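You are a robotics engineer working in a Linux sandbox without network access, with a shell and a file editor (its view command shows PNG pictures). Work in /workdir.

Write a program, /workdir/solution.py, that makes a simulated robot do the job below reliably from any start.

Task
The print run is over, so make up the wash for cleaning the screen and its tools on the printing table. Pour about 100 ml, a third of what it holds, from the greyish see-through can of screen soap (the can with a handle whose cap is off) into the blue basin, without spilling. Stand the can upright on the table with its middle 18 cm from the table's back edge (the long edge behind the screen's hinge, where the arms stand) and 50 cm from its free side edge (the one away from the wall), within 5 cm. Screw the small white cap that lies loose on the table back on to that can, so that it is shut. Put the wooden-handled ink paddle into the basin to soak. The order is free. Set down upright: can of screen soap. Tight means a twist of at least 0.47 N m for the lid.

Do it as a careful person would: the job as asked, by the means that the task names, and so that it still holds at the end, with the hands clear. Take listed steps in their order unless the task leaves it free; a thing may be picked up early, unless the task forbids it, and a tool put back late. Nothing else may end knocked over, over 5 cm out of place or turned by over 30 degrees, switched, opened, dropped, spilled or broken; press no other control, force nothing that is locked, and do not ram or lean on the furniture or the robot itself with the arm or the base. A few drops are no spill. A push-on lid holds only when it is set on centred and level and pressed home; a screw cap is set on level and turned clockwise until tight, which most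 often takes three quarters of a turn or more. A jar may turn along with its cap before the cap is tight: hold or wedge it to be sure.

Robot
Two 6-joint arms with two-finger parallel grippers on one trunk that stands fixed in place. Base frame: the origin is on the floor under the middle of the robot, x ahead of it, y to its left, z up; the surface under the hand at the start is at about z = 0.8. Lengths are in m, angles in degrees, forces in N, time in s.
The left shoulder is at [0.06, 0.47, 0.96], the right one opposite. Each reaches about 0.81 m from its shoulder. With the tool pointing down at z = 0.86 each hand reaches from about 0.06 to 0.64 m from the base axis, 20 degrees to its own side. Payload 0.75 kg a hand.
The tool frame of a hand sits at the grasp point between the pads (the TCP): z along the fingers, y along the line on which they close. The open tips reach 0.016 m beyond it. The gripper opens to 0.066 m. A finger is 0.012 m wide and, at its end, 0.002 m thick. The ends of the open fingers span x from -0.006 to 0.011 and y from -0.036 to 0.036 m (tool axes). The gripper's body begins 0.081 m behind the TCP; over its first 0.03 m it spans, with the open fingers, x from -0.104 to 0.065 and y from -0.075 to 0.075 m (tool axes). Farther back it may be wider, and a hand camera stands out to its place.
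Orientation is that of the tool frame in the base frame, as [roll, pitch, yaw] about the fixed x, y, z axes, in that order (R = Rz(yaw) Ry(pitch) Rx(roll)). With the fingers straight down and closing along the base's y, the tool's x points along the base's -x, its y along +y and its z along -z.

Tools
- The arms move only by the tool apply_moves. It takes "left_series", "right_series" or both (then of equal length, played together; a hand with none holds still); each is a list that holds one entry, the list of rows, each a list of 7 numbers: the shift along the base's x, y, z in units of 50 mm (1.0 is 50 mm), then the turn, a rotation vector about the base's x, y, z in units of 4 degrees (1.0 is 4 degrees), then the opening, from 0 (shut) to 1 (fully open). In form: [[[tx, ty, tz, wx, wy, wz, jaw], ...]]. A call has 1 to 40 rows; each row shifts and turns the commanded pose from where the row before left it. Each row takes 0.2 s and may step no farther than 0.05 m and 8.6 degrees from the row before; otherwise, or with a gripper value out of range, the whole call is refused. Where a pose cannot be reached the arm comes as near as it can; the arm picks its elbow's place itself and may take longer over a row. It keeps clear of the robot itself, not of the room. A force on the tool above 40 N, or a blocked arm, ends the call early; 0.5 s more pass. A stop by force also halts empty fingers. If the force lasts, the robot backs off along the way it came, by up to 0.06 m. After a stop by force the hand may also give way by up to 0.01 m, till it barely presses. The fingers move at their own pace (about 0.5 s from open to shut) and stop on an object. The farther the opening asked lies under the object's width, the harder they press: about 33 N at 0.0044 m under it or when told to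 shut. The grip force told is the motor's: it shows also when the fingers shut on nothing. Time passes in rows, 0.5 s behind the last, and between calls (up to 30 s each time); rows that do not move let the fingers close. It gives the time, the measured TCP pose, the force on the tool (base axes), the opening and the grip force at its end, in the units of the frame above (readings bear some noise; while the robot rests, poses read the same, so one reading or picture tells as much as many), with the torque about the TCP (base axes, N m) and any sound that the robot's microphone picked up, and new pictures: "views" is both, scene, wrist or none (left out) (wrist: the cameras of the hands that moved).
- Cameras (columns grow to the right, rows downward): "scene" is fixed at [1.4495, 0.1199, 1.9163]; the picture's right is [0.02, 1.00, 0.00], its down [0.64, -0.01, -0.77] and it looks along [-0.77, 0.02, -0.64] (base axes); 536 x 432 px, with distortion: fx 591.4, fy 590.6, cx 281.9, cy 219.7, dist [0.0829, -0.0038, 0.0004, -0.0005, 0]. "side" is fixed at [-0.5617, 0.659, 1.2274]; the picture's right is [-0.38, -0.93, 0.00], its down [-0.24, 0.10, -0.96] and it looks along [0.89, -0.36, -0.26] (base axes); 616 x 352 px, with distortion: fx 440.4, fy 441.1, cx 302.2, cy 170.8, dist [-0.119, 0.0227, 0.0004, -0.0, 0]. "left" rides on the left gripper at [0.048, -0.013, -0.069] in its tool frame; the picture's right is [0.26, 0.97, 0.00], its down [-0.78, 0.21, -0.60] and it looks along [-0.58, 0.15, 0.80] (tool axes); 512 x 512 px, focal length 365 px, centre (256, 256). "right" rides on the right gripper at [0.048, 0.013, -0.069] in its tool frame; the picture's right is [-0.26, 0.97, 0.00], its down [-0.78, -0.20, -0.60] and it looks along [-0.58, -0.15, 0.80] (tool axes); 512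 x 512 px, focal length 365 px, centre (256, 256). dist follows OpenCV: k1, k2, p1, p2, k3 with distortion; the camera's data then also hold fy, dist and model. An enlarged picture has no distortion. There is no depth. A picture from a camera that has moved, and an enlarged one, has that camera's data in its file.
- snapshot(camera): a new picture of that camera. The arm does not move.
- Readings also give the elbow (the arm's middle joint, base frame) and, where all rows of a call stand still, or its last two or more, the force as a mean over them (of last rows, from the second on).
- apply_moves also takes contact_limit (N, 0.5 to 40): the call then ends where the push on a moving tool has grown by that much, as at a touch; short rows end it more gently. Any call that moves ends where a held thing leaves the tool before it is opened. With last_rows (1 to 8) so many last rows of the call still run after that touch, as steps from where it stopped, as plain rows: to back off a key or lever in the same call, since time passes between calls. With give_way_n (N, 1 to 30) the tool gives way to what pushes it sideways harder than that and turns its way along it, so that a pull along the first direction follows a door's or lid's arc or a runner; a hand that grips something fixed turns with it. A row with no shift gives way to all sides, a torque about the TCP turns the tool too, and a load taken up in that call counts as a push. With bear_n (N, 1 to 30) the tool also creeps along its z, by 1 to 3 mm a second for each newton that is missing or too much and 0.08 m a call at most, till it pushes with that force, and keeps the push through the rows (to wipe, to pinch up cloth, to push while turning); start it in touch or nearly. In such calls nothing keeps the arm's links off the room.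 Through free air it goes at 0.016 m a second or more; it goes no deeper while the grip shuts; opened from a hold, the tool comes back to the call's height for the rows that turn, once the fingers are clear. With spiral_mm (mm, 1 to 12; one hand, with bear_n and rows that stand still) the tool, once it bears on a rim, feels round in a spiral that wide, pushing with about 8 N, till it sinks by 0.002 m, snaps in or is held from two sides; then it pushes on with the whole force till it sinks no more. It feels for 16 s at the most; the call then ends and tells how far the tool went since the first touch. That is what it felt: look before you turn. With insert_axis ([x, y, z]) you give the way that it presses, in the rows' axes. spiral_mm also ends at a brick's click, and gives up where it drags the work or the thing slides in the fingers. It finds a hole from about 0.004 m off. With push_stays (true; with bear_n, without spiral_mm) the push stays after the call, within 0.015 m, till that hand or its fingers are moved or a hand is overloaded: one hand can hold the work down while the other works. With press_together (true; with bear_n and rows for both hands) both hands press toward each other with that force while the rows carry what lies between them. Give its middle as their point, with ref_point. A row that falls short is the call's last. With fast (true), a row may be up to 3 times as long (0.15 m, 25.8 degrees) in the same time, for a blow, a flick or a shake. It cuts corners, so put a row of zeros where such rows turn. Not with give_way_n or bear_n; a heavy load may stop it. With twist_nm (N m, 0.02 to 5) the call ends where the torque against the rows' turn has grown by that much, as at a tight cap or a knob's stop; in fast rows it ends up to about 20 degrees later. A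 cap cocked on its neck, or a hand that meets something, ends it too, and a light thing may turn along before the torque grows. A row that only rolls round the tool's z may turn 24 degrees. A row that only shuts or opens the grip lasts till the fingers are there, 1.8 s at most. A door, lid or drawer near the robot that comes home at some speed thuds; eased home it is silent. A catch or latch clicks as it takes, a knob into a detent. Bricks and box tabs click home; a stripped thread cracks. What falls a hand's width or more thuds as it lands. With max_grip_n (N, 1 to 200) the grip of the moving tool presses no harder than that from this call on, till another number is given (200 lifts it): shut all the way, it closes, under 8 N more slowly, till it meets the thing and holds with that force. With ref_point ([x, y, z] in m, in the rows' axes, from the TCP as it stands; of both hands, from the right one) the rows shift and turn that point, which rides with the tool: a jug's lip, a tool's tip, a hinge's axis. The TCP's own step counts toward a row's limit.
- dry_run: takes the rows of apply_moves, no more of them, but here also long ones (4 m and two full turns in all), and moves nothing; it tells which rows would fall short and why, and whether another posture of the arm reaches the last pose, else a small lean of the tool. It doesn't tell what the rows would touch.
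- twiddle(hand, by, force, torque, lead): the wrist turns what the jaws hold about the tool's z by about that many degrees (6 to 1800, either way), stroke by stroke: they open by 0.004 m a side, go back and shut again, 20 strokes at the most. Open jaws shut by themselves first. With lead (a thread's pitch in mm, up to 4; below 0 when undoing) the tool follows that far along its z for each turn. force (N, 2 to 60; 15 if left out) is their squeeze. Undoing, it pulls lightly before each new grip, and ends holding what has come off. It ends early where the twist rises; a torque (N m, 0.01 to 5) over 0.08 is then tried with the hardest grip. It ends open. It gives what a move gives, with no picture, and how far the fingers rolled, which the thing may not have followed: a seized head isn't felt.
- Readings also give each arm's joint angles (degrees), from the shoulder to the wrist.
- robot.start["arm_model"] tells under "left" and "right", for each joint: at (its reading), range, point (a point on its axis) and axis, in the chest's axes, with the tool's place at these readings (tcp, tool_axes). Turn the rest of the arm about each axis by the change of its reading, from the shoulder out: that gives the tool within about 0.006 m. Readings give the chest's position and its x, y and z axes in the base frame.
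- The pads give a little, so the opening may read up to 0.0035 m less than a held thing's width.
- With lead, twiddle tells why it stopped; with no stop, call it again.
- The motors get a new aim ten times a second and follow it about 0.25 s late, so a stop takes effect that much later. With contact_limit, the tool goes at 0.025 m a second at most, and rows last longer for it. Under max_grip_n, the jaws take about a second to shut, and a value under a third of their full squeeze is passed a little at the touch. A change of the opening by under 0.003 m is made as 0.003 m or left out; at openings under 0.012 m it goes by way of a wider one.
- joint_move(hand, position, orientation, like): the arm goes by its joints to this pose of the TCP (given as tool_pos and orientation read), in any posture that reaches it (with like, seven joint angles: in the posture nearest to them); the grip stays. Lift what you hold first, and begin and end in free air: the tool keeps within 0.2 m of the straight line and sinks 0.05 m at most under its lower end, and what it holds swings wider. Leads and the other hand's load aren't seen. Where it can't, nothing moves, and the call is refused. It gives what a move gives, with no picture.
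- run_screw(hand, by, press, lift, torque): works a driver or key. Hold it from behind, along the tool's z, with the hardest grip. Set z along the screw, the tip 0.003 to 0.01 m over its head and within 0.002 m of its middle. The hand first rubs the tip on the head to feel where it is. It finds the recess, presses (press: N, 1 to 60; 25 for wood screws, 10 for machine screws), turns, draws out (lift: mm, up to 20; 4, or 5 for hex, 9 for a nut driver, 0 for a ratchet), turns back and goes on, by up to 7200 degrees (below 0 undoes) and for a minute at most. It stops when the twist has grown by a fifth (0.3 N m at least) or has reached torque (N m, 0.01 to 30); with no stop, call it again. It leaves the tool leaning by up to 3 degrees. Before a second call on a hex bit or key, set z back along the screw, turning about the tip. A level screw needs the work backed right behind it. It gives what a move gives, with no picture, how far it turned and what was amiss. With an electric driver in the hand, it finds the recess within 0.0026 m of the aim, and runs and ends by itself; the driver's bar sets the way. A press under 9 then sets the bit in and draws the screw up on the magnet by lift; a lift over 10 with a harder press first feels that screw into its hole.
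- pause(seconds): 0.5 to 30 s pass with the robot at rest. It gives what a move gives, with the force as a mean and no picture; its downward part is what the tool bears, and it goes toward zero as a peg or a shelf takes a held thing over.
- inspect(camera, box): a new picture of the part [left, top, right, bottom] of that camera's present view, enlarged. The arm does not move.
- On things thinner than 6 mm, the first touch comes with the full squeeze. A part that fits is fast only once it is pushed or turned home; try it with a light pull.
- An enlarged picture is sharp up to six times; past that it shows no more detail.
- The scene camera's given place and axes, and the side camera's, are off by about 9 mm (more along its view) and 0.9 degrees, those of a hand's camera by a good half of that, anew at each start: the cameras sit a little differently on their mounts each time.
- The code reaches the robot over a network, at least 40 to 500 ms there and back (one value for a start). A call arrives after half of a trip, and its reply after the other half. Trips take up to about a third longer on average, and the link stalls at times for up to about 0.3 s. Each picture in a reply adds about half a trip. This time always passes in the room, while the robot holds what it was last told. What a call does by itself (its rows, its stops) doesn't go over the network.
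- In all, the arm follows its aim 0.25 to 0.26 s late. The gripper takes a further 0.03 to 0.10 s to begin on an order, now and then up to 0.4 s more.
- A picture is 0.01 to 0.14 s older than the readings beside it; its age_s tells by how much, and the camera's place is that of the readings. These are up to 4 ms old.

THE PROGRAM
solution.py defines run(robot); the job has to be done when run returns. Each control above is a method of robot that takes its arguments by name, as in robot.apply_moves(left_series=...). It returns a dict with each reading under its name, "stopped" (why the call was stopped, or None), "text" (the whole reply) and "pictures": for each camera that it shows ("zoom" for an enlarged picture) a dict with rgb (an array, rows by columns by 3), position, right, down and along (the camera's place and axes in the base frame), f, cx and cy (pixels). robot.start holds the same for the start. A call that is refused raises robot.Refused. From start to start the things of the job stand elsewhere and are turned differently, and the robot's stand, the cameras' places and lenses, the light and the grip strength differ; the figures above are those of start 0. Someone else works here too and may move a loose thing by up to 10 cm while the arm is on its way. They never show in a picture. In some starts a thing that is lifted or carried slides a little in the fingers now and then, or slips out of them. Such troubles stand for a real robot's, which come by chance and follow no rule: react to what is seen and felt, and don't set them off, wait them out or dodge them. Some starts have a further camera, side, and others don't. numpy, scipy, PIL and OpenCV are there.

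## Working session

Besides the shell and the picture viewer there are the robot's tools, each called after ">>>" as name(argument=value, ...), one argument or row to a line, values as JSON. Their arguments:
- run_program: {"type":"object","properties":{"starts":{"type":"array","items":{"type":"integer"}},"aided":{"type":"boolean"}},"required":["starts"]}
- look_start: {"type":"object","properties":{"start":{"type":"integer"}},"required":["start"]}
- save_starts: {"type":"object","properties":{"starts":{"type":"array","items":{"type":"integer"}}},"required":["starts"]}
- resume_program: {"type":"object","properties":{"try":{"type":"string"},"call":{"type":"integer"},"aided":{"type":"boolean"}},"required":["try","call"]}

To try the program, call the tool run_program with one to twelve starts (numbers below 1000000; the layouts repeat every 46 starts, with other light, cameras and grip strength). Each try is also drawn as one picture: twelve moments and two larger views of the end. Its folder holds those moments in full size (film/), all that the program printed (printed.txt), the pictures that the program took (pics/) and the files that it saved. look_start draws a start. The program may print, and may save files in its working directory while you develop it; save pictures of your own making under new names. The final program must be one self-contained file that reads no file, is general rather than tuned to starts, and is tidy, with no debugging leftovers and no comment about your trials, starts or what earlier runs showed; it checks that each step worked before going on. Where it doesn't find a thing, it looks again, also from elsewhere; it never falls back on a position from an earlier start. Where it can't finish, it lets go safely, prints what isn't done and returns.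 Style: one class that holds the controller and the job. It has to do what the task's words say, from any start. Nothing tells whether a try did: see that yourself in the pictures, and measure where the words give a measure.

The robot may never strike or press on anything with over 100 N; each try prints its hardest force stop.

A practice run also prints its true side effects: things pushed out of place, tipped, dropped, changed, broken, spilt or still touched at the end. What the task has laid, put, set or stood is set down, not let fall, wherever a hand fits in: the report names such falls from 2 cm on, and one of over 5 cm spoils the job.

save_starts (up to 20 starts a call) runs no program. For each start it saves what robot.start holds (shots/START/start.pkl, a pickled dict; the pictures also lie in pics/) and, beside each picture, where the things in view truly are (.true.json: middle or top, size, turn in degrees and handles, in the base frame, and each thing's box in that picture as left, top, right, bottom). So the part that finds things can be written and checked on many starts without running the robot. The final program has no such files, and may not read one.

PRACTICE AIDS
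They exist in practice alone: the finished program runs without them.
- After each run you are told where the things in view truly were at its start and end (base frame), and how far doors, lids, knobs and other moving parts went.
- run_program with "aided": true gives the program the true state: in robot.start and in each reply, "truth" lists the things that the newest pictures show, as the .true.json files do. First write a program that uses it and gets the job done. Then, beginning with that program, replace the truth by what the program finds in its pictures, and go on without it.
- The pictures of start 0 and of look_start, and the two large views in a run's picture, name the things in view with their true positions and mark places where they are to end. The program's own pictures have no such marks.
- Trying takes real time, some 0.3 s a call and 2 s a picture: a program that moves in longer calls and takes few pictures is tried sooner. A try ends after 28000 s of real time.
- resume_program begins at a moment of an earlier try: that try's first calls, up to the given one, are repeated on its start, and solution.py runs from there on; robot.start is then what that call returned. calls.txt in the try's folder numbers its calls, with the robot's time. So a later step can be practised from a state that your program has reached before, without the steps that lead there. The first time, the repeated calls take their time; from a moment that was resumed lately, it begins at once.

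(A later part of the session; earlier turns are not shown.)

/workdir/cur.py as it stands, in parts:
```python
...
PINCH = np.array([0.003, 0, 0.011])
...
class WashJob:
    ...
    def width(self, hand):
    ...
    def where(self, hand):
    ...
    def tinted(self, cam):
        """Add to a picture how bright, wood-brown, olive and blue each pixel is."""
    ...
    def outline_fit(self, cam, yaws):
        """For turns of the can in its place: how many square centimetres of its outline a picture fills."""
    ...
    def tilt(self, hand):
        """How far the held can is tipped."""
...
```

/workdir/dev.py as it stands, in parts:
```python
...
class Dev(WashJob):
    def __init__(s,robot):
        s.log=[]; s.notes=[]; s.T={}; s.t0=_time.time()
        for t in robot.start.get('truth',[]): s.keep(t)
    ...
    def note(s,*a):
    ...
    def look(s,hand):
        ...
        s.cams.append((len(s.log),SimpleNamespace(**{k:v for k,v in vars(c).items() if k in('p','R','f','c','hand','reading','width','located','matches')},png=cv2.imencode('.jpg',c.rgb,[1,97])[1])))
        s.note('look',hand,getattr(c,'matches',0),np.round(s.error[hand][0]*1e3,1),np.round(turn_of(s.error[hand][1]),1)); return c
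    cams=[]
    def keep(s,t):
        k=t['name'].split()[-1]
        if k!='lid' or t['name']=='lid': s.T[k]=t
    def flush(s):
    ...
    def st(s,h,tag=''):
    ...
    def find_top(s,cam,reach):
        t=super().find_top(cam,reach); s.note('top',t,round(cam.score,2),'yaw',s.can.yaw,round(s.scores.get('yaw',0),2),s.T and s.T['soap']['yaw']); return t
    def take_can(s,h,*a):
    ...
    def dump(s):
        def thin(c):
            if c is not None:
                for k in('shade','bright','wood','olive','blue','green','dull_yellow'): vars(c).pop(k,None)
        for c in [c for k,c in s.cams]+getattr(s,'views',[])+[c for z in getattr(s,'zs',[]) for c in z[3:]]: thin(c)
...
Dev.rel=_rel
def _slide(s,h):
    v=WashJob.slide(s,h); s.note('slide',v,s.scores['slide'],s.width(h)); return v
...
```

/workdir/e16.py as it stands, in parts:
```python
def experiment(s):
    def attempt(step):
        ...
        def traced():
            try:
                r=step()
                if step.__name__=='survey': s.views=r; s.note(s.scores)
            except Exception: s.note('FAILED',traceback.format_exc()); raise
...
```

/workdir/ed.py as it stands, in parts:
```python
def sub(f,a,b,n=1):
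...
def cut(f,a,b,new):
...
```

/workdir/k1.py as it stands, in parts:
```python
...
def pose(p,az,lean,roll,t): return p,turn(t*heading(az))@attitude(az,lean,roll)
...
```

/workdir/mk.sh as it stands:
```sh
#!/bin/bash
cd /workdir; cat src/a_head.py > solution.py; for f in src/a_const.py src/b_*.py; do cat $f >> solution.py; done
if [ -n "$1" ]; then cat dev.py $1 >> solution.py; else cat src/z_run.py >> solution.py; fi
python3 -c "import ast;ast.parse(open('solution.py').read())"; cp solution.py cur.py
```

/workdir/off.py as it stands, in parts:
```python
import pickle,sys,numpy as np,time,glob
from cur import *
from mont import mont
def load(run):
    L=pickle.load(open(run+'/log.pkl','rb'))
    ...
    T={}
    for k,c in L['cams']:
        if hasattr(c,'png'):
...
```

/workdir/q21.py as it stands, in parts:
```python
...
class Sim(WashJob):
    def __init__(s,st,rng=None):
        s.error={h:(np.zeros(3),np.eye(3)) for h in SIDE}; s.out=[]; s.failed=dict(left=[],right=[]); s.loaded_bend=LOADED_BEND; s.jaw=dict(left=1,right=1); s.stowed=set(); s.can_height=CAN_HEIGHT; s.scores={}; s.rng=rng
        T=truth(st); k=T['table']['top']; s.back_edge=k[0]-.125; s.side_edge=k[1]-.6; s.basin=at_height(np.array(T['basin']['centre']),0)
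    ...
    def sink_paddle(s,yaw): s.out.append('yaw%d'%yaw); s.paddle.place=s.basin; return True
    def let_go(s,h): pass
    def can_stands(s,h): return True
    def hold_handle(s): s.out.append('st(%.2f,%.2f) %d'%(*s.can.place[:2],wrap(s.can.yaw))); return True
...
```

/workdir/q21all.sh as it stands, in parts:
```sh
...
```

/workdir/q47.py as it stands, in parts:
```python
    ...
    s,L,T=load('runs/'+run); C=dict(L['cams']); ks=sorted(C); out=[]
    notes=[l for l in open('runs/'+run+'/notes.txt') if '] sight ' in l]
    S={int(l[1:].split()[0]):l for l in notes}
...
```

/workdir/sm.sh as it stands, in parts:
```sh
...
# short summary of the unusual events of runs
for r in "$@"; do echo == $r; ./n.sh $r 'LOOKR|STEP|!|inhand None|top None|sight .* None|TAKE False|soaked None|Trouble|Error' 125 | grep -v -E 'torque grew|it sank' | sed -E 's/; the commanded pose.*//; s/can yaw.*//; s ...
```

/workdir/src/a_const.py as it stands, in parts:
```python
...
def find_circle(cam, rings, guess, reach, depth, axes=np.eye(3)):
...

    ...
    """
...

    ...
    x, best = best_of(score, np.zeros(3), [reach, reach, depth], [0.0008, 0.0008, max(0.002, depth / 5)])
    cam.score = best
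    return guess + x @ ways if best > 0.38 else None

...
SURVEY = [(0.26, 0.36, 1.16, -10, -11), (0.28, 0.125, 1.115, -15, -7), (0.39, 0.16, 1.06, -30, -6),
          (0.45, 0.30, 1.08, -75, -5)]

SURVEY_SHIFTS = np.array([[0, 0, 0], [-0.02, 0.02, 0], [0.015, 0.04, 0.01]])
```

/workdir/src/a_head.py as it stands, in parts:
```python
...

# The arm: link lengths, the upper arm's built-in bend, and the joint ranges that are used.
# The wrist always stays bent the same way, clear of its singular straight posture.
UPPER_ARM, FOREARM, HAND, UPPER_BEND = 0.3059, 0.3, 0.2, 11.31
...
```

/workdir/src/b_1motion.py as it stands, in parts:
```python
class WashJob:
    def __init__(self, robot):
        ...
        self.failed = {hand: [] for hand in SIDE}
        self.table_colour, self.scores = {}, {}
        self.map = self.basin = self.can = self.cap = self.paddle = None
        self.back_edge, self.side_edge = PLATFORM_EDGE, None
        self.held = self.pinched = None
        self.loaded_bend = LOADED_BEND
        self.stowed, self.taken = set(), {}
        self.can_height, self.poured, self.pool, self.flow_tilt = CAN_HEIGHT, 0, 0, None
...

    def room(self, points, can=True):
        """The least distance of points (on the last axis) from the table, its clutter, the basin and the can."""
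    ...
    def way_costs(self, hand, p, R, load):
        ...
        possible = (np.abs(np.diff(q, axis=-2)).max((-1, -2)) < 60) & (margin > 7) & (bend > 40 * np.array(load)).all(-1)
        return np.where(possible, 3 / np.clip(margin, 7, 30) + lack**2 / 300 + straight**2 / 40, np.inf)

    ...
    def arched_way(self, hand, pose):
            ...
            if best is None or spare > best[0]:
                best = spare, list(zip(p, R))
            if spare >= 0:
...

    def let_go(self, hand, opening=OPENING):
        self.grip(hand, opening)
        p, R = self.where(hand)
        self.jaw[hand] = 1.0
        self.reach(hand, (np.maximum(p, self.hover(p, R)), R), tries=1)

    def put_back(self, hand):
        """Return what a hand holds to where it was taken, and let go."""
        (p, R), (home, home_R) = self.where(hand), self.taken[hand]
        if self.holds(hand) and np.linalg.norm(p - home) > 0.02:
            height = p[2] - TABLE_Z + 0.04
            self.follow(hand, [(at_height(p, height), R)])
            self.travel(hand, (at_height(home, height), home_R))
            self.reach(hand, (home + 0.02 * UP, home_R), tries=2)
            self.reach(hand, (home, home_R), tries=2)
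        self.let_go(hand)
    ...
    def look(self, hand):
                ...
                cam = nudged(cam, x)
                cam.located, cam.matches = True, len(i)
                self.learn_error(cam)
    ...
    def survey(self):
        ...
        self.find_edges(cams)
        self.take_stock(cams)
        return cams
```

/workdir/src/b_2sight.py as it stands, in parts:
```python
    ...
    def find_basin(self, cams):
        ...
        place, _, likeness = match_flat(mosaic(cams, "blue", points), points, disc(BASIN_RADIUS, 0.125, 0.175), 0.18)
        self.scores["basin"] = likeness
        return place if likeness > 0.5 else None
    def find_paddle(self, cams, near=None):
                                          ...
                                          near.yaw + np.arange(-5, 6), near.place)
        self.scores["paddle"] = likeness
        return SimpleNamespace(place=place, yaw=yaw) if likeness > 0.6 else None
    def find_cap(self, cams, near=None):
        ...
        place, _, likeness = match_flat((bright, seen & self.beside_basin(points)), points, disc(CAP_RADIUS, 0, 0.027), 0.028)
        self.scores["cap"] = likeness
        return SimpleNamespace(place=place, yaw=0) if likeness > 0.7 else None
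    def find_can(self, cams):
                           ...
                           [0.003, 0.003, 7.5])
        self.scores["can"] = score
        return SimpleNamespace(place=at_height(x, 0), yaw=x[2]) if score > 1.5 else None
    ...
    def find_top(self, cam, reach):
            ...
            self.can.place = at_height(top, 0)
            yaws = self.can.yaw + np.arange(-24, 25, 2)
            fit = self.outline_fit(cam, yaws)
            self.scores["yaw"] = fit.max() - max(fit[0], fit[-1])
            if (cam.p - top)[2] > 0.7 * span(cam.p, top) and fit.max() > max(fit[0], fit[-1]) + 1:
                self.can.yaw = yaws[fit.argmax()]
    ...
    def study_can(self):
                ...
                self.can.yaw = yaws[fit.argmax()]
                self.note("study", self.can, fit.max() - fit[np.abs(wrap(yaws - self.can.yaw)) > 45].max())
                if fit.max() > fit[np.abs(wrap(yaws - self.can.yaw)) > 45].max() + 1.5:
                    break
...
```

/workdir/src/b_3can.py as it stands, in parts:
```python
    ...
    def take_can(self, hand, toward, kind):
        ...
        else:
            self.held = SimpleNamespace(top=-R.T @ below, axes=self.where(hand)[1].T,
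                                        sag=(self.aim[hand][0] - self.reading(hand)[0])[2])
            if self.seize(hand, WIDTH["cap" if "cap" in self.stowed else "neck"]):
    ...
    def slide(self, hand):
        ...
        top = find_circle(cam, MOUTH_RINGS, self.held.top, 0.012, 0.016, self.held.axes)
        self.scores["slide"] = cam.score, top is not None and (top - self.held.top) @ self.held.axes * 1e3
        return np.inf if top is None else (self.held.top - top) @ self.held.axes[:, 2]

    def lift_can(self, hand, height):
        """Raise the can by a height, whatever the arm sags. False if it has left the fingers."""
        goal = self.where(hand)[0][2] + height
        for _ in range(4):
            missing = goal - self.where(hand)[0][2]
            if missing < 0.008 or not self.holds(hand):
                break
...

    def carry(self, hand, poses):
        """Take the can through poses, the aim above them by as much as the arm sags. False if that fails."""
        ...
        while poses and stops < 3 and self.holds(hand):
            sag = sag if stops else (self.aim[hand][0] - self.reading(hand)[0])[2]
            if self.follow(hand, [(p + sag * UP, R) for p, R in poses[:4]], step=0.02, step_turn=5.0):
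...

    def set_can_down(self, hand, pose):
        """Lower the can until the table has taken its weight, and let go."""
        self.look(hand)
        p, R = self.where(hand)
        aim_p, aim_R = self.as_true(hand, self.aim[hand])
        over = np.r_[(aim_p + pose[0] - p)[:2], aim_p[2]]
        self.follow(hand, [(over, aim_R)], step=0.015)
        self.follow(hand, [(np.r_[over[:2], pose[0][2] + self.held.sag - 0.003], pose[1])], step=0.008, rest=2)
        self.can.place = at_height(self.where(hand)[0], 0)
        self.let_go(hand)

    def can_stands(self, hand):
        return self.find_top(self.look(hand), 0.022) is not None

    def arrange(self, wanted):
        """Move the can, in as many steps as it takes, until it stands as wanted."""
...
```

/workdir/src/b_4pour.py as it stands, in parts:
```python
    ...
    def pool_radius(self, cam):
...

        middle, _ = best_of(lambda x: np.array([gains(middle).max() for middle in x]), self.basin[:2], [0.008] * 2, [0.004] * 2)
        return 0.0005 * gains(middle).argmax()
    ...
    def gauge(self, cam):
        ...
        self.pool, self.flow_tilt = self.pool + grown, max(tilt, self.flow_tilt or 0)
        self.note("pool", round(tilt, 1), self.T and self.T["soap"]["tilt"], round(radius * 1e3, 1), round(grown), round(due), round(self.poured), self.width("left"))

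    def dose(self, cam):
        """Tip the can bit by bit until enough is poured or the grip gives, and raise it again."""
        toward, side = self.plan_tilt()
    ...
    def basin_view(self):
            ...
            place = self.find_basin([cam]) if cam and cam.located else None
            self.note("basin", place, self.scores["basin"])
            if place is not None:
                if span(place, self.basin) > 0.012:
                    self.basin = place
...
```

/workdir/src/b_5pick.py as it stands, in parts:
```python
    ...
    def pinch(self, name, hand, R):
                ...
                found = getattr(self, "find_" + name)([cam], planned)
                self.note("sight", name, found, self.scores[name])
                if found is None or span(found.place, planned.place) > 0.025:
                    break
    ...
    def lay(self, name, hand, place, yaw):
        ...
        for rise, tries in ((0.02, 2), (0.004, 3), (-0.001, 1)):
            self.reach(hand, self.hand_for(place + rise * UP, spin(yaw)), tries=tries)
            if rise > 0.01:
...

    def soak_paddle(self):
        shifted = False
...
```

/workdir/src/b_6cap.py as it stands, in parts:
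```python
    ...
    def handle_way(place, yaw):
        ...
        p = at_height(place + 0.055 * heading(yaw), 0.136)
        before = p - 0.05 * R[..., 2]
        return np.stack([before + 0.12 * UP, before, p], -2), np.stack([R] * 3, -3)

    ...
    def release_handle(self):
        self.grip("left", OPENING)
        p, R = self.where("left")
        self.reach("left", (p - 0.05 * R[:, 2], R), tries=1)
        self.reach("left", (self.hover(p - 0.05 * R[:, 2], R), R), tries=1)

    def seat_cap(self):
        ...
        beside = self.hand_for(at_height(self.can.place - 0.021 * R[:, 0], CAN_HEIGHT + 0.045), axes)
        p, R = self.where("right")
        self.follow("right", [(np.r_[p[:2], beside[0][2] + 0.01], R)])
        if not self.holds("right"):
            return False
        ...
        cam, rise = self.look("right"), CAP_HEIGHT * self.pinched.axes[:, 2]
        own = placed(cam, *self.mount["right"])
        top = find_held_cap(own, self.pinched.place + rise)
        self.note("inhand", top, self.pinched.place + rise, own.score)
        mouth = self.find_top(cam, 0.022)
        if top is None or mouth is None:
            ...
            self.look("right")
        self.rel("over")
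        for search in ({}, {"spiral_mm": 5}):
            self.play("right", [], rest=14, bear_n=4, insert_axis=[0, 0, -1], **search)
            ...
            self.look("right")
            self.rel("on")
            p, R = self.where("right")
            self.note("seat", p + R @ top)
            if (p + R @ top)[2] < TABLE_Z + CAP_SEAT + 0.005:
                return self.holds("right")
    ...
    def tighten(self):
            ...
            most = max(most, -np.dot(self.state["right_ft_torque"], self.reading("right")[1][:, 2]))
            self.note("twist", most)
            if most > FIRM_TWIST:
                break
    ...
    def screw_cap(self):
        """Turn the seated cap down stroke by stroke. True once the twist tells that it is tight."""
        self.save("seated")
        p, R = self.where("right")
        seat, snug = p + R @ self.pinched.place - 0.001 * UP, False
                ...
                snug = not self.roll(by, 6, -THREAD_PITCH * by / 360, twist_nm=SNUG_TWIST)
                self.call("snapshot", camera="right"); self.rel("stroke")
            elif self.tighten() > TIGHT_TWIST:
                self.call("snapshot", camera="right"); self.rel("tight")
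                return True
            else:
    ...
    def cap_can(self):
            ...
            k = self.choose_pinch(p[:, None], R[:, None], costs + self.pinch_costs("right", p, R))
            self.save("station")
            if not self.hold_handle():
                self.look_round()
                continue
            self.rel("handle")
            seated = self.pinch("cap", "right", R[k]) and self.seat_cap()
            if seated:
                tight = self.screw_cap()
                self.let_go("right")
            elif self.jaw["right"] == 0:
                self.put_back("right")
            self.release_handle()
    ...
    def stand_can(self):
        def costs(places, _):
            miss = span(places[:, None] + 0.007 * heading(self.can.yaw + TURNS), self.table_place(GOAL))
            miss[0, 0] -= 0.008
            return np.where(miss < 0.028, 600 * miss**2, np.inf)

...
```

```bash
cd /workdir && cat > q48.py <<'E'
import pickle,sys,numpy as np
for run in sys.argv[1:]:
    try: L=pickle.load(open('runs/'+run+'/log.pkl','rb'))
    except Exception: continue
    W={}; z0={}; out=[]; n_take=0
    for k,(n,a,r) in enumerate(L['log'],1):
        if r['stopped'] and 'left the tool' in r['stopped']:
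            h='left' if 'left hand' in r['stopped'] else 'right'; w=W[h]; what='paddle' if w<.022 else 'lid' if w>.034 else 'soap'
            t=[t for t in r.get('truth',[]) if t['name'].split()[-1]==what and t['centre'][0]<.75]
            out.append('%d(+%d) %s w%.0f dz%.0f dxy%.0f %s'%(k,k-z0[h][1],what,w*1e3,(r[h+'_tool_pos'][2]-z0[h][0][2])*1e3,np.hypot(*(np.array(r[h+'_tool_pos'])-z0[h][0])[:2])*1e3,t and (t[0]['centre'][2],t[0]['tilt'])))
        for h in('left','right'):
            if h+'_gripper_width' in r:
                if r[h+'_finger_force']>5 and W.get(h,1)-r[h+'_gripper_width']>.01 and r[h+'_gripper_width']>.008: z0[h]=np.array(r[h+'_tool_pos']),k; n_take+=1
                W[h]=r[h+'_gripper_width']
    print(run,n_take,'; '.join(out)); del L
E
python3 q48.py $(ls runs | grep -E '^02[0-9]_')
```

```text
020_start0 3 
021_start0 2 
022_start1 11 
022_start135 6 
022_start14 11 
022_start2 4 146(+2) soap w31 dz53 dxy3 (0.881, 0)
022_start4 18 165(+3) soap w29 dz103 dxy2 (0.881, 0); 264(+1) soap w29 dz28 dxy2 (0.881, 0); 325(+1) paddle w19 dz64 dxy4 (0.806, 0); 384(+1) soap w30 dz29 dxy2 (0.881, 0)
022_start5 2 
023_start2 13 
023_start3 24 33(+3) soap w30 dz95 dxy6 (0.881, 0); 70(+2) soap w31 dz33 dxy2 (0.881, 0)
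023_start43 0 
023_start5 22 
024_start135 0 
024_start15 11 
024_start24 14 
024_start3 18 55(+1) soap w30 dz29 dxy2 (0.881, 0); 138(+2) soap w29 dz67 dxy2 (0.881, 0); 312(+4) soap w30 dz54 dxy111 (0.881, 0); 372(+1) soap w30 dz26 dxy3 (0.881, 0)
024_start43 14 207(+3) soap w29 dz51 dxy133 (0.881, 0)
024_start9 15 
025_start12 11 
025_start135 14 37(+2) soap w29 dz61 dxy4 (0.881, 0)
025_start17 15 
025_start21 12 
025_start27 13 77(+2) soap w30 dz91 dxy5 (0.881, 0); 315(+1) soap w32 dz33 dxy4 (0.881, 0); 432(+1) soap w30 dz38 dxy3 (0.881, 0)
025_start29 14 
025_start36 16 139(+2) soap w29 dz58 dxy1 (0.881, 0); 292(+1) soap w33 dz40 dxy2 (0.881, 0); 329(+1) soap w33 dz35 dxy2 (0.881, 0); 388(+2) soap w29 dz58 dxy3 (0.881, 0)
025_start6 13 35(+2) soap w29 dz57 dxy3 (0.881, 0); 275(+1) soap w30 dz29 dxy1 (0.881, 0)
```

```bash
cd /workdir && ls runs/025_start27 runs/025_start27/film | head -40; cat runs/025_start27/printed.txt | head; python3 q46.py 025_start27 74 84 soap | cut -c1-250; python3 q46.py 024_start3 307 318 soap | cut -c1-250
```

```text
runs/025_start27:
calls.txt
ck_cap_can.pkl
ck_pour.pkl
ck_soak_paddle.pkl
ck_stand_can.pkl
ck_station.pkl
ck_survey.pkl
film
film.png
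log.pkl
mem.txt
notes.txt
pics
printed.txt
solution.py

runs/025_start27/film:
00_0s.png
01_41s.png
02_65s.png
03_110s.png
04_159s.png
05_202s.png
06_289s.png
07_356s.png
08_487s.png
09_678s.png
10_754s.png
11_870s.png
106 ml 3 ['Not done: screw the cap on, because the cap did not get on the can.']
74 apply l 2 [1, 1, 2] p [0.503, 0.025, 0.958] F [-3, 4, 1] w 0.0659 q [33, 35, 89, 109, 43, 52] soap [0.51, 0.02, 0.881] -19.0 0
75 apply l 4 [0, 0, 0] p [0.503, 0.024, 0.958] F [-3, 3, 1] w 0.0296 q [33, 35, 89, 109, 43, 52] soap [0.51, 0.02, 0.881] -19.0 0
76 snaps soap [0.51, 0.02, 0.881] -19.0 0
77 apply l 9 [0, 0, 114] p [0.507, 0.022, 1.048] F [0, 0, 1] w 0.0 q [33, 28, 82, 90, 40, 77] stopped in row 8 (left hand): the held thing left the tool; the comman soap [0.519, 0.02, 0.881] -22.0 0
78 snaps soap [0.519, 0.02, 0.881] -22.0 0
79 apply l 1 [-8, 4, 0] p [0.503, 0.025, 1.035] F [16, -10, -3] w 0.0 q [33, 28, 84, 92, 40, 75] soap [0.519, 0.02, 0.881] -22.0 0
80 apply l 13 [0, 0, -88] p [0.5, 0.026, 0.977] F [0, 0, 8] w 0.0 q [33, 32, 90, 108, 42, 54] soap [0.519, 0.02, 0.882] -22.0 0
81 apply l 4 [0, 0, 0] p [0.5, 0.026, 0.977] F [0, 0, 1] w 0.0659 q [33, 32, 90, 108, 42, 54] soap [0.519, 0.02, 0.881] -22.0 0
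82 apply l 9 [0, 0, 108] p [0.501, 0.025, 1.049] F [2, 0, -8] w 0.0659 q [33, 27, 83, 89, 40, 78] soap [0.519, 0.02, 0.881] -22.0 0
83 snaps soap [0.519, 0.02, 0.881] -22.0 0
84 apply l 3 [11, 1, 10] p [0.51, 0.025, 1.076] F [-6, 2, -2] w 0.0659 q [33, 27, 78, 86, 42, 82] soap [0.519, 0.02, 0.881] -22.0 0
307 apply l 2 [0, -1, 1] p [0.561, 0.084, 0.955] F [-3, 6, -3] w 0.066 q [45, 31, 85, -74, 26, -90] soap [0.578, 0.087, 0.881] -7.0 0
308 apply l 4 [0, 0, 0] p [0.561, 0.083, 0.956] F [0, 1, 1] w 0.0303 q [45, 31, 85, -74, 26, -90] soap [0.578, 0.085, 0.882] -7.0 0
309 apply l 5 [0, 0, 50] p [0.562, 0.081, 0.982] F [2, 0, -11] w 0.0303 q [46, 30, 80, -60, 30, -106] soap [0.577, 0.084, 0.908] -7.0 1
310 apply l 3 [0, 0, 24] p [0.563, 0.08, 1.004] F [3, -3, -11] w 0.0303 q [46, 29, 78, -55, 32, -112] soap [0.578, 0.083, 0.93] -7.0 2
311 apply l 4 [-53, 20, -6] p [0.509, 0.099, 1.01] F [14, -16, -5] w 0.0303 q [53, 25, 84, -65, 50, -93] soap [0.524, 0.109, 0.935] 7.0 3
312 apply l 4 [-54, 17, -12] p [0.455, 0.117, 1.009] F [0, 2, -1] w 0.0 q [60, 24, 85, -65, 69, -82] stopped in row 4 (left hand): the held thing left the tool; the comman soap [0.472, 0.148, 0.881] 22.0 0
313 snaps soap [0.472, 0.148, 0.881] 22.0 0
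314 apply l 1 [2, 0, 0] p [0.455, 0.118, 1.009] F [-5, 4, 0] w 0.0 q [60, 24, 85, -65, 69, -82] soap [0.472, 0.148, 0.881] 22.0 0
315 apply l 8 [0, 0, -46] p [0.457, 0.12, 0.975] F [0, -2, 8] w 0.0 q [60, 27, 90, -70, 67, -73] soap [0.472, 0.148, 0.882] 22.0 0
316 apply l 4 [0, 0, 0] p [0.457, 0.119, 0.975] F [0, -1, 0] w 0.066 q [60, 27, 90, -70, 67, -73] soap [0.466, 0.167, 0.881] 24.0 0
317 apply l 7 [0, 0, 80] p [0.459, 0.116, 1.027] F [2, -2, -8] w 0.066 q [60, 25, 82, -65, 71, -86] soap [0.466, 0.167, 0.881] 24.0 0
318 apply l 25 [-188, 330, 81] p [0.272, 0.448, 1.132] F [10, -3, 6] w 0.066 q [6, -26, 101, 0, 104, 6] soap [0.466, 0.167, 0.881] 24.0 0
```

```bash
cd /workdir && cat > q49.py <<'E'
from off import *
import re
rows=[]
for run in sys.argv[1:]:
    s,L,T=load('runs/'+run); C=dict(L['cams'])
    for l in open('runs/'+run+'/notes.txt'):
        m=re.match(r'\[(\d+) \d+\] top \[\s*(\S+)\s+(\S+)\s+(\S+)\s*\] ([\d.]+) yaw ([-\d.]+) ([-\d.]+) ([-\d.]+)',l)
        if not m or int(m[1]) not in C: continue
        c=C[int(m[1])]; top=np.array([float(m[i]) for i in(2,3,4)])
        if not c.located or (c.p-top)[2]<0.7*span(c.p,top): continue
        c=s.tinted(c); s.can=SimpleNamespace(place=at_height(top,0),yaw=float(m[8]))
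        d=np.arange(-72,73,2); fit=s.outline_fit(c,float(m[8])+d); r=[]
        for off in(0,30,-30):
            w=np.abs(d-off)<=42; f=fit[w]; r.append(d[w][f.argmax()] if f.max()>max(f[0],f[-1])+1 else 99)
        w=np.abs(d)<=24; f=fit[w]; r.append(d[w][f.argmax()] if f.max()>max(f[0],f[-1])+1 else 99)
        rows.append(r)
        for k in('shade','bright','wood','olive','blue','green','dull_yellow'): vars(c).pop(k,None)
    del L,C,s
r=np.array(rows); print(len(r),'unsure',(r==99).sum(0),'bad',((np.abs(r)>8)&(r!=99)).sum(0),'worst',np.where(r==99,0,np.abs(r)).max(0))
E
python3 q49.py $(ls runs | grep -E '^02[45]_' | grep -v 024_start135)
```

```text
547 unsure [ 2 18 20  3] bad [1 0 0 1] worst [10  6  6 10]
```

```bash
cd /workdir && rm -rf src_bak_b && cp -r src src_bak_b && cat ed.py && cat > /tmp/e.py <<'E'
from ed import *
# ---------- head / constants
sub('a_head.py','''# The arm: link lengths, the upper arm's built-in bend, and the joint ranges that are used.
# The wrist always stays bent the same way, clear of its singular straight posture.''','''# The arm: link lengths, the upper arm's built-in bend, and the joint ranges that are used.''')
sub('a_const.py','    cam.score = best\n','',0)
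sub('a_const.py','''          (0.45, 0.30, 1.08, -75, -5)]

SURVEY_SHIFTS = np.array([[0, 0, 0], [-0.02, 0.02, 0], [0.015, 0.04, 0.01]])''','''          (0.45, 0.30, 1.08, -75, -5)]
SURVEY_SHIFTS = np.array([[0, 0, 0], [-0.015, 0.02, -0.02], [0.02, 0.04, -0.015]])''')
# ---------- motion
f='b_1motion.py'
sub(f,'self.table_colour, self.scores = {}, {}','self.table_colour = {}')
sub(f,'''        self.held = self.pinched = None
''','''        self.held = self.pinched = None
        self.can_fell = False
''')
sub(f,'''    def room(self, points, can=True):''','''    def sag(self, hand):
        """How far a hand hangs below its aim."""
        return self.aim[hand][0][2] - self.reading(hand)[0][2]

    def room(self, points, can=True):''')
sub(f,'lack**2 / 300 + straight**2 / 40','lack**2 / 180 + straight**2 / 22')
sub(f,'best = spare, list(zip(p, R))','best = spare, list(zip(p + (1 - shares) * max(0, self.sag(hand)) * UP, R))')
sub(f,'''    def let_go(self, hand, opening=OPENING):
        self.grip(hand, opening)
        p, R = self.where(hand)
        self.jaw[hand] = 1.0
        self.reach(hand, (np.maximum(p, self.hover(p, R)), R), tries=1)
''','''    def rise(self, hand, level):
        """Raise a hand to a level, however much its arm sags. It stops if it loses what it holds."""
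        loaded = self.holds(hand)
        for _ in range(4):
            missing = level - self.where(hand)[0][2]
            if missing < 0.008 or self.holds(hand) != loaded:
                break
            self.shift(hand, (missing + 0.01) * UP, step=0.015, rest=1)

    def bring(self, hand, pose, **options):
        """Reach a pose with the held thing; a hand that has lost it stays where it is."""
        if self.holds(hand):
            self.reach(hand, pose, **options)

    def let_go(self, hand, opening=OPENING):
        self.grip(hand, opening)
        self.jaw[hand] = 1.0
        self.rise(hand, self.hover(*self.where(hand))[2])
''')
sub(f,'''            self.follow(hand, [(at_height(p, height), R)])
            self.travel(hand, (at_height(home, height), home_R))
            self.reach(hand, (home + 0.02 * UP, home_R), tries=2)
            self.reach(hand, (home, home_R), tries=2)''','''            self.rise(hand, TABLE_Z + height)
            self.travel(hand, (at_height(home, height), home_R))
            self.bring(hand, (home + 0.02 * UP, home_R), tries=2)
            self.bring(hand, (home, home_R), tries=2)''')
sub(f,'(p, R), (home, home_R) = self.where(hand), self.taken[hand]','p, (home, home_R) = self.where(hand)[0], self.taken[hand]')
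sub(f,'cam.located, cam.matches = True, len(i)','cam.located = True')
sub(f,'''        self.take_stock(cams)
        return cams''','''        self.take_stock(cams)''')
# ---------- sight
f='b_2sight.py'
for n in('"basin"] = likeness','"paddle"] = likeness','"cap"] = likeness','"can"] = score'): sub(f,'        self.scores['+n+'\n','')
sub(f,'            self.scores["yaw"] = fit.max() - max(fit[0], fit[-1])\n','')
sub(f,'np.arange(-24, 25, 2)','np.arange(-42, 43, 2)')
sub(f,'''                self.note("study", self.can, fit.max() - fit[np.abs(wrap(yaws - self.can.yaw)) > 45].max())\n''','')
# ---------- can
f='b_3can.py'
sub(f,'''axes=self.where(hand)[1].T,
                                        sag=(self.aim[hand][0] - self.reading(hand)[0])[2])''','''axes=self.where(hand)[1].T, sag=self.sag(hand))''')
sub(f,'''        self.scores["slide"] = cam.score, top is not None and (top - self.held.top) @ self.held.axes * 1e3\n''','')
cut(f,'    def lift_can(','    def carry(self','''    def lift_can(self, hand, height):
        """Raise the can by a height. False if it has left the fingers."""
        self.rise(hand, self.where(hand)[0][2] + height)
        return self.holds(hand)

''')
sub(f,'sag = sag if stops else (self.aim[hand][0] - self.reading(hand)[0])[2]','sag = sag if stops else self.sag(hand)')
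cut(f,'    def set_can_down(','    def can_stands','''    def set_can_down(self, hand, pose):
        """Lower the can until the table has taken its weight, and let go. A hand that has lost it only rises."""
        self.look(hand)
        aim_p, aim_R = self.as_true(hand, self.aim[hand])
        x, y, _ = aim_p + pose[0] - self.where(hand)[0]
        if self.holds(hand):
            self.follow(hand, [(np.array([x, y, aim_p[2]]), aim_R)], step=0.015)
        if self.holds(hand):
            self.follow(hand, [(np.array([x, y, pose[0][2] + self.held.sag - 0.003]), pose[1])], step=0.008, rest=2)
        self.can.place, self.can_fell = at_height(self.where(hand)[0], 0), not self.holds(hand)
        if self.can_fell:
            self.rise(hand, self.hover(*self.where(hand))[2])
        self.let_go(hand)

''')
# ---------- pour
f='b_4pour.py'
cut(f,'        self.note("pool"','\n    def dose','')
sub(f,'''            self.note("basin", place, self.scores["basin"])\n''','')
sub(f,'span(place, self.basin) > 0.012','span(place, self.basin) > 0.024')
sub(f,'''        middle, _ = best_of(lambda x: np.array([gains(middle).max() for middle in x]), self.basin[:2], [0.008] * 2, [0.004] * 2)''',
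'''        middle, _ = best_of(lambda middles: np.array([gains(middle).max() for middle in middles]),
                            self.basin[:2], [0.016] * 2, [0.008] * 2, 4)''')
# ---------- pick
f='b_5pick.py'
sub(f,'''                self.note("sight", name, found, self.scores[name])\n''','')
sub(f,'self.reach(hand, self.hand_for(place + rise * UP, spin(yaw)), tries=tries)','self.bring(hand, self.hand_for(place + rise * UP, spin(yaw)), tries=tries)')
cut(f,'    def soak_paddle(',None,'''    def soaking_plans(self):
        """The pinches with which the left hand could take the paddle, their costs, and its heading in the basin."""
        R, costs = self.pinches("paddle", 37.5)
        p, R = self.pinch_pose(self.pinch_spot("paddle"), R)
        onward = []
        for yaw in TURNS:
            places, axes = self.paddle_way(yaw)
            swing = axes @ spin(-self.paddle.yaw)
            way = places + np.einsum("wij,gj->gwi", swing, p - self.paddle.place), swing @ R[:, None]
            room = self.basin_room(in_pose(way[0][:, -1], way[1][:, -1], HAND_POINTS))
            free = self.way_costs("left", way[0] + 0.015 * UP, way[1], False)
            onward.append(np.where(room > 0.02, free + 0.004 / np.clip(room, 0.02, 0.05), np.inf))
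        return p, R, costs + self.pinch_costs("left", p, R) + np.min(onward, 0), TURNS[np.argmin(onward, 0)]

    def sink_paddle(self, yaw):
        """Lay the pinched paddle on the basin's floor. True if it is then seen there."""
        def hand_way():
            return [self.hand_for(*pose) for pose in zip(*self.paddle_way(yaw))]

        self.rise("left", self.where("left")[0][2] + 0.08)
        over = self.holds("left") and self.follow("left", hand_way()[:-2], rest=2) and self.basin_view()
        self.park("right")
        self.look("left")
        if not (over and self.holds("left")):
            self.put_back("left")
            return False
        *_, high, low, floor = hand_way()
        self.bring("left", high, within=0.01, tries=1)
        self.bring("left", low, tries=2)
        self.bring("left", (floor[0] + 0.025 * UP, floor[1]), tries=3)
        self.bring("left", floor, within=0.004, tries=2)
        self.let_go("left", 0.045)
        cam = self.view_from("left", self.basin, bearing(shoulder("left") - self.basin), 80, 0.33, (90, 10, 0.06))
        self.paddle = cam and self.find_paddle([cam], SimpleNamespace(place=self.basin, yaw=yaw))
        return self.paddle is not None

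    def soak_paddle(self):
        """Put the paddle into the basin; where it lies badly for the left hand, the right one first passes it over."""
        passed = False
        for _ in range(7):
            self.need("paddle", "basin", "can")
            if span(self.paddle.place, self.basin) < 0.05:
                self.paddle = None
                self.stowed.add("paddle")
                return
            p, R, costs, yaws = self.soaking_plans()
            if np.isinf(costs.min()) or (costs.min() > 2.5 and not passed):
                passed = True
                place = np.array([self.back_edge + 0.07, min(0.03, self.basin[1] - 0.27), TABLE_Z])
                self.shift_flat("paddle", place, wrap(2 * (105 - self.paddle.yaw)) / 2)
                continue
            ends = self.paddle.place + np.outer([-1, 1], PADDLE_HALF * heading(self.paddle.yaw))
            k = self.choose_pinch(p[:, None], R[:, None], costs, ends)
            if not (self.pinch("paddle", "left", R[k]) and self.sink_paddle(yaws[k])):
                self.look_round()
        raise Trouble("the paddle did not get into the basin")
''')
# ---------- cap
f='b_6cap.py'
sub(f,'''        before = p - 0.05 * R[..., 2]
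        return np.stack([before + 0.12 * UP, before, p], -2), np.stack([R] * 3, -3)''','''        before = p - 0.05 * R[..., 2]
        return np.stack([before + 0.12 * UP, before + 0.04 * UP, p], -2), np.stack([R] * 3, -3)''')
sub(f,'''        p, R = self.where("left")
        self.reach("left", (p - 0.05 * R[:, 2], R), tries=1)
        self.reach("left", (self.hover(p - 0.05 * R[:, 2], R), R), tries=1)''','''        self.shift("left", 0.015 * UP - 0.05 * self.where("left")[1][:, 2], step=0.015)
        self.rise("left", self.hover(*self.where("left"))[2])''')
sub(f,'''        own = placed(cam, *self.mount["right"])
        top = find_held_cap(own, self.pinched.place + rise)
        self.note("inhand", top, self.pinched.place + rise, own.score)
''','''        top = find_held_cap(placed(cam, *self.mount["right"]), self.pinched.place + rise)
''')
sub(f,'''        p, R = self.where("right")
        self.follow("right", [(np.r_[p[:2], beside[0][2] + 0.01], R)])
''','''        self.rise("right", beside[0][2])
''')
for l in('        self.rel("over")\n','            self.rel("on")\n','            self.note("seat", p + R @ top)\n','            self.note("twist", most)\n','        self.save("seated")\n','                self.call("snapshot", camera="right"); self.rel("stroke")\n','                self.call("snapshot", camera="right"); self.rel("tight")\n','            self.save("station")\n','            self.rel("handle")\n'): sub(f,l,'')
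sub(f,'''                tight = self.screw_cap()
                self.let_go("right")
''','''                tight = self.screw_cap()
                self.let_go("right")
                self.rise("right", TABLE_Z + CAP_SEAT + 0.09)
''')
sub(f,'''            miss[0, 0] -= 0.008
''','''            miss[0, 0] += np.inf if self.can_fell else -0.008
''')
E
PYTHONPATH=. python3 /tmp/e.py && grep -n -E 'note\(|\.rel\(|\.save\(|scores|\.score|matches|self\.T\b' src/*.py
```

```text
def sub(f,a,b,n=1):
    s=open('src/'+f).read(); assert a in s,(f,a); open('src/'+f,'w').write(s.replace(a,b) if n==0 else s.replace(a,b,n))
def cut(f,a,b,new):
    s=open('src/'+f).read(); i=s.index(a); j=s.index(b,i) if b else len(s); open('src/'+f,'w').write(s[:i]+new+s[j:])
src/a_const.py:9:        scores = np.concatenate([score(part) for part in np.array_split(trials, len(trials) // 2000 + 1)])
src/a_const.py:10:        best, reach, step = trials[scores.argmax()], np.minimum(reach, step), step / 2
src/a_const.py:11:    return best, scores.max()
```

```bash
cd /workdir && cp dev.py dev_old.py && python3 - <<'E'
s=open('dev.py').read()
s=s.replace("getattr(c,'matches',0)","LAST['matches'] if c.located else 0")
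s=s.replace("s.note('top',t,round(cam.score,2),'yaw',s.can.yaw,round(s.scores.get('yaw',0),2),","s.note('top',t,round(LAST['best'],2),'yaw',s.can.yaw,9,")
i=s.index('def _slide'); s=s[:i]
s+='''
LAST=dict(best=0,flat=0,matches=0)
def _wrapf(name,key,pick):
    f=globals()[name]
    def g(*a,**k):
        r=f(*a,**k); LAST[key]=pick(r); return r
    globals()[name]=g
_wrapf('best_of','best',lambda r:float(r[1])); _wrapf('match_flat','flat',lambda r:float(r[2])); _wrapf('match_features','matches',lambda r:len(r[0]))
def _after(name,fn):
    f=getattr(WashJob,name)
    def g(s,*a,**k):
        r=f(s,*a,**k); fn(s,r,*a); return r
    setattr(Dev,name,g)
_after('slide',lambda s,r,h:s.note('slide',r,round(LAST['best'],2),s.width(h)))
_after('find_paddle',lambda s,r,*a:s.note('sight paddle',r,LAST['flat'],len(a)))
_after('find_cap',lambda s,r,*a:s.note('sight cap',r,LAST['flat'],len(a)))
_after('find_basin',lambda s,r,*a:s.note('basin',r,LAST['flat'],s.T and s.T['basin']['centre']))
_after('find_can',lambda s,r,*a:s.note('can',r,LAST['best']))
_after('gauge',lambda s,r,*a:s.note('pool',round(s.tilt('left'),1),s.T and s.T['soap']['tilt'],round(s.pool),round(s.poured),s.width('left')))
_after('hold_handle',lambda s,r:s.rel('handle %s'%r))
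_after('seat_cap',lambda s,r:(s.rel('seated %s'%r),s.save('seated')))
_after('screw_cap',lambda s,r:s.rel('screwed %s'%r))
_after('tighten',lambda s,r:s.note('twist',r))
_after('pinch',lambda s,r,n,h,R:s.st(h,'PINCH %s %s'%(n,r)))
_after('sink_paddle',lambda s,r,y:s.note('SUNK',r))
_after('soaking_plans',lambda s,r:s.note('paddle cost',r[2].min()))
_held=find_held_cap
def find_held_cap(cam,guess):
    r=_held(cam,guess); LAST['s'].note('inhand',r,guess,LAST['best']); return r
'''
s=s.replace("s.log=[]; s.notes=[];","LAST['s']=s; s.log=[]; s.notes=[];")
s=s.replace("k=t['name'].split()[-1]\n        if k!='lid' or t['name']=='lid': s.T[k]=t","k=t['name'].split()[-1]\n        if k!='lid' or (t['name']=='lid' and t['centre'][0]<.72 and t['centre'][1]<.3): s.T[k]=t")
open('dev.py','w').write(s)
e=open('e16.py').read()
e=e.replace("r=step()\n                if step.__name__=='survey': s.views=r; s.note(s.scores)","step()")
open('e16.py','w').write(e)
q=open('q21.py').read()
q=q.replace("s.scores={};","s.can_fell=False;").replace("    def let_go(s,h): pass","    def let_go(s,h): pass\n    def rise(s,*a): pass")
open('q21.py','w').write(q)
o=open('sm.sh').read().replace("TAKE False|soaked None","TAKE False|SUNK False|PINCH .* False|REL .* False"); open('sm.sh','w').write(o)
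E
cat e14.py | head -5; time ./q21all.sh 0 | cut -c1-170
```

```text
def experiment(s):
    s.views=s.survey(); s.truths(); s.note(s.scores)
    for f in (s.pour,s.soak_paddle,s.cap_can,s.stand_can):
        s.note('STEP',f.__name__); s.save(f.__name__); f(); s.truths()
    s.park('left'); s.park('right'); s.note('ALLDONE'); print('ALLDONE',round(s.poured))
0 6 l3/30(67) l3/15(75) P(69) | l3/0(75) pd-l8 | cap-r0 l3/-30(72) r3/-75(73) st(0.35,-0.14) 93 | r5/0(75) | 4
1 5 l3/15(62) P(67) | l3/0(71) pd-l8 | cap-r0 l3/-15(71) r1/-90(69) st(0.35,-0.15) 97 | r5/0(76) | 4
2 5 l3/-15(64) P(81) | l3/15(71) pd-l23 | cap-r0 l3/-30(73) r3/-105(66) st(0.44,-0.21) 145 | r5/-15(74) | 4
3 7 r5/30(53) r1/90(75) P(65) | r1/0(79) pd-l8 | r1/-75(74) r5/-15(72) cap-r15 r5/-30(70) st(0.40,-0.16) 108 | r5/-30(73) | 4
4 6 r5/-75(75) r5/-15(71) P(70) | pd-l0 | r5/15(76) cap-r0 l5/45(75) r5/45(73) st(0.35,-0.13) 76 | r5/0(76) | 5
5 5 r5/-15(72) P(65) | r5/-15(80) pd-r30 pd-l8 | r5/30(77) cap-r8 r4/60(69) st(0.40,-0.17) 72 | r5/0(74) | 3
6 6 l5/-75(65) P(97) | l4/0(76) pd-l30 | cap-r23 l1/45(72) r5/45(72) st(0.40,-0.13) 82 | r5/-30(84) l5/0(79) | 4
7 3 P(92) | pd-l15 | cap-r8 l5/15(72) r1/165(72) st(0.35,-0.14) 92 | r5/0(75) | 3
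8 5 l3/0(71) P(78) | l3/0(71) pd-l0 | cap-r0 l3/-30(71) r3/-75(73) st(0.39,-0.16) 100 | r5/0(75) | 4
9 7 l4/0(63) l5/0(71) P(64) | l5/30(72) l5/0(73) pd-l30 | cap-r0 l5/-45(58) r1/-150(74) st(0.40,-0.17) 102 | r5/0(74) | 3
10 5 l4/-15(77) l5/-30(75) P(92) | pd-l0 | cap-r15 l5/-15(83) r1/120(76) st(0.34,-0.13) 83 | r5/-15(75) | 4
11 4 P(71) | pd-l8 | l5/15(76) cap-r8 l4/-30(70) r1/-165(72) st(0.35,-0.14) 90 | r5/0(75) | 4
12 6 r5/-30(71) P(71) | r5/0(86) pd-l30 | r5/0(76) cap-r0 r5/0(77) r1/120(71) st(0.39,-0.16) 96 | r4/0(76) | 5
13 4 l4/0(77) P(78) | pd-l8 | cap-r23 l5/-15(83) r1/150(71) st(0.35,-0.12) 83 | r5/0(75) | 4
14 4 P(71) | pd-l15 | l5/0(72) cap-r8 l5/0(78) r1/150(73) st(0.34,-0.12) 86 | r5/-15(75) | 4
15 5 l4/15(60) P(77) | pd-l0 | l5/0(82) cap-r15 l5/-15(84) r1/-135(72) st(0.35,-0.14) 89 | r5/0(75) | 4
16 3 P(68) | pd-l0 | cap-r0 l5/-15(76) r1/-120(75) st(0.34,-0.14) 90 | r5/0(76) | 3
17 6 r3/0(69) P(66) | l5/0(71) pd-l23 | l5/45(71) cap-r0 l4/-30(72) r1/150(71) st(0.35,-0.15) 71 | r5/0(76) | 4
18 5 l5/-60(75) P(104) | l4/0(79) pd-l0 | cap-r23 l5/-30(75) r1/120(73) st(0.35,-0.13) 87 | r5/-30(72) | 4
19 5 l3/-60(72) l4/-45(77) P(79) | pd-l8 | cap-r23 l4/-15(72) r1/120(76) st(0.35,-0.12) 84 | r5/0(75) | 4
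20 6 r5/45(73) r1/75(87) P(72) | pd-l8 | l5/15(73) cap-r8 l1/-135(73) r5/0(84) st(0.35,-0.12) 93 | r5/0(75) | 4
21 6 r3/0(59) l3/30(71) P(78) | l3/0(74) pd-l23 | cap-r0 l3/-15(71) r1/-90(67) st(0.35,-0.13) 98 | r5/0(76) | 4
22 4 l3/0(73) P(92) | pd-l0 | cap-r0 l5/-15(80) r1/-165(75) st(0.35,-0.15) 98 | r5/0(76) | 4
2.5652173913043477 296.30859375
23 6 l3/15(76) l3/15(69) P(66) | l3/0(70) pd-l0 | cap-r8 l3/-15(68) r1/-90(72) st(0.35,-0.14) 101 | r5/0(75) | 4
24 7 r4/-90(76) r4/-15(72) P(64) | r4/0(74) pd-l30 | r5/15(75) cap-r0 r5/-15(75) r1/105(78) st(0.39,-0.19) 91 | r5/0(76) | 4
25 7 l4/-15(74) l5/-45(72) P(74) | pd-l0 | l5/30(75) cap-r23 l4/15(75) r5/45(69) st(0.40,-0.13) 74 | r5/-15(84) l4/0(71) | 4
26 4 P(83) | l5/0(84) pd-l15 | cap-r0 l4/0(72) r1/105(76) st(0.35,-0.11) 76 | r5/0(75) | 4
27 7 r5/-15(90) l3/-60(69) l4/-45(74) P(77) | l5/15(83) pd-r15 pd-l0 | cap-r0 l5/30(75) r5/45(72) st(0.35,-0.13) 72 | r5/0(76) | 5
28 5 l5/-30(75) l5/-30(72) P(73) | pd-l8 | cap-r23 l5/45(76) r5/45(71) st(0.40,-0.16) 73 | r5/-15(73) | 4
29 5 l3/15(70) P(78) | l3/0(70) pd-l23 | cap-r0 l3/-15(71) r3/-60(86) st(0.43,-0.21) 131 | r5/0(76) | 4
30 5 l4/0(71) P(76) | pd-l0 | l4/15(71) cap-r0 l4/-45(70) r1/150(72) st(0.35,-0.12) 78 | r5/0(75) | 4
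31 5 l3/15(68) P(73) | l3/0(89) pd-l0 | cap-r0 l3/-30(75) r3/-60(75) st(0.35,-0.12) 99 | r5/0(75) | 4
32 4 P(73) | l4/0(72) pd-l30 | cap-r15 l5/-60(62) r1/-165(73) st(0.40,-0.18) 93 | r5/-30(73) | 3
33 6 r3/-90(72) r4/-15(72) P(68) | pd-l15 | r5/15(79) cap-r0 l3/30(71) r4/60(71) st(0.35,-0.13) 78 | r5/0(76) | 4
34 3 P(87) | pd-l0 | cap-r15 l5/0(78) r1/135(73) st(0.35,-0.12) 79 | r5/0(75) | 3
35 4 r5/45(68) P(78) | pd-l30 | cap-r15 l5/-15(80) r1/135(75) st(0.35,-0.13) 81 | r5/0(76) | 4
36 7 r5/-90(69) r5/-15(68) P(68) | r5/0(83) pd-l30 | r5/15(76) cap-r15 l3/30(72) r4/45(74) st(0.35,-0.12) 77 | r5/0(75) | 4
37 5 l4/-45(72) l4/-45(68) P(74) | pd-l15 | cap-r15 r5/0(75) r1/105(76) st(0.39,-0.17) 95 | r5/0(76) | 5
38 7 r5/0(73) l3/-60(71) l4/-45(80) P(82) | pd-l15 | l5/15(78) cap-r15 l3/45(72) r5/30(75) st(0.35,-0.13) 66 | r5/0(72) | 5
39 6 r3/15(63) P(67) | r1/0(90) pd-l0 | r4/60(75) cap-r8 l1/90(73) r4/30(79) st(0.35,-0.12) 87 | r5/0(75) | 4
40 6 l3/30(71) l3/30(70) P(66) | l3/0(72) pd-l0 | cap-r15 l3/-15(71) r3/-75(72) st(0.39,-0.16) 100 | r5/0(75) | 4
41 5 l5/-45(73) P(94) | l4/0(77) pd-l0 | cap-r23 l5/-30(78) r1/120(77) st(0.35,-0.14) 88 | r5/0(75) | 4
42 6 l3/-15(67) P(83) | l3/0(74) pd-l15 | cap-r15 l3/-30(72) l5/-15(72) r1/-120(73) st(0.40,-0.18) 94 | r5/-30(73) | 5
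43 7 r5/-30(70) r5/-30(87) P(55) | r4/0(81) pd-r0 pd-l30 | r5/15(82) cap-r0 r5/0(81) r1/105(74) st(0.42,-0.21) 106 | r4/0(82) | 4
44 4 l3/0(75) P(74) | pd-l0 | cap-r15 l5/0(75) r0/-165(72) st(0.34,-0.13) 92 | r5/-30(72) | 3
45 6 r5/-15(76) P(65) | r5/0(91) pd-l30 | r5/15(71) cap-r0 r5/-15(71) r1/120(74) st(0.41,-0.19) 95 | r5/0(76) | 3
2.760869565217391 282.27734375
real	1m32.205s
user	2m40.298s
sys	0m18.791s
```

```bash
cd /workdir && ./q21all.sh 3; ./mk.sh e16.py; rm -rf runs/00*/pics runs/01*/pics; df -h . | tail -1
```

```text
2.4782608695652173 296.9453125
2.6956521739130435 323.89453125
/dev/vda        252G  6.4G   75G   8% /
```

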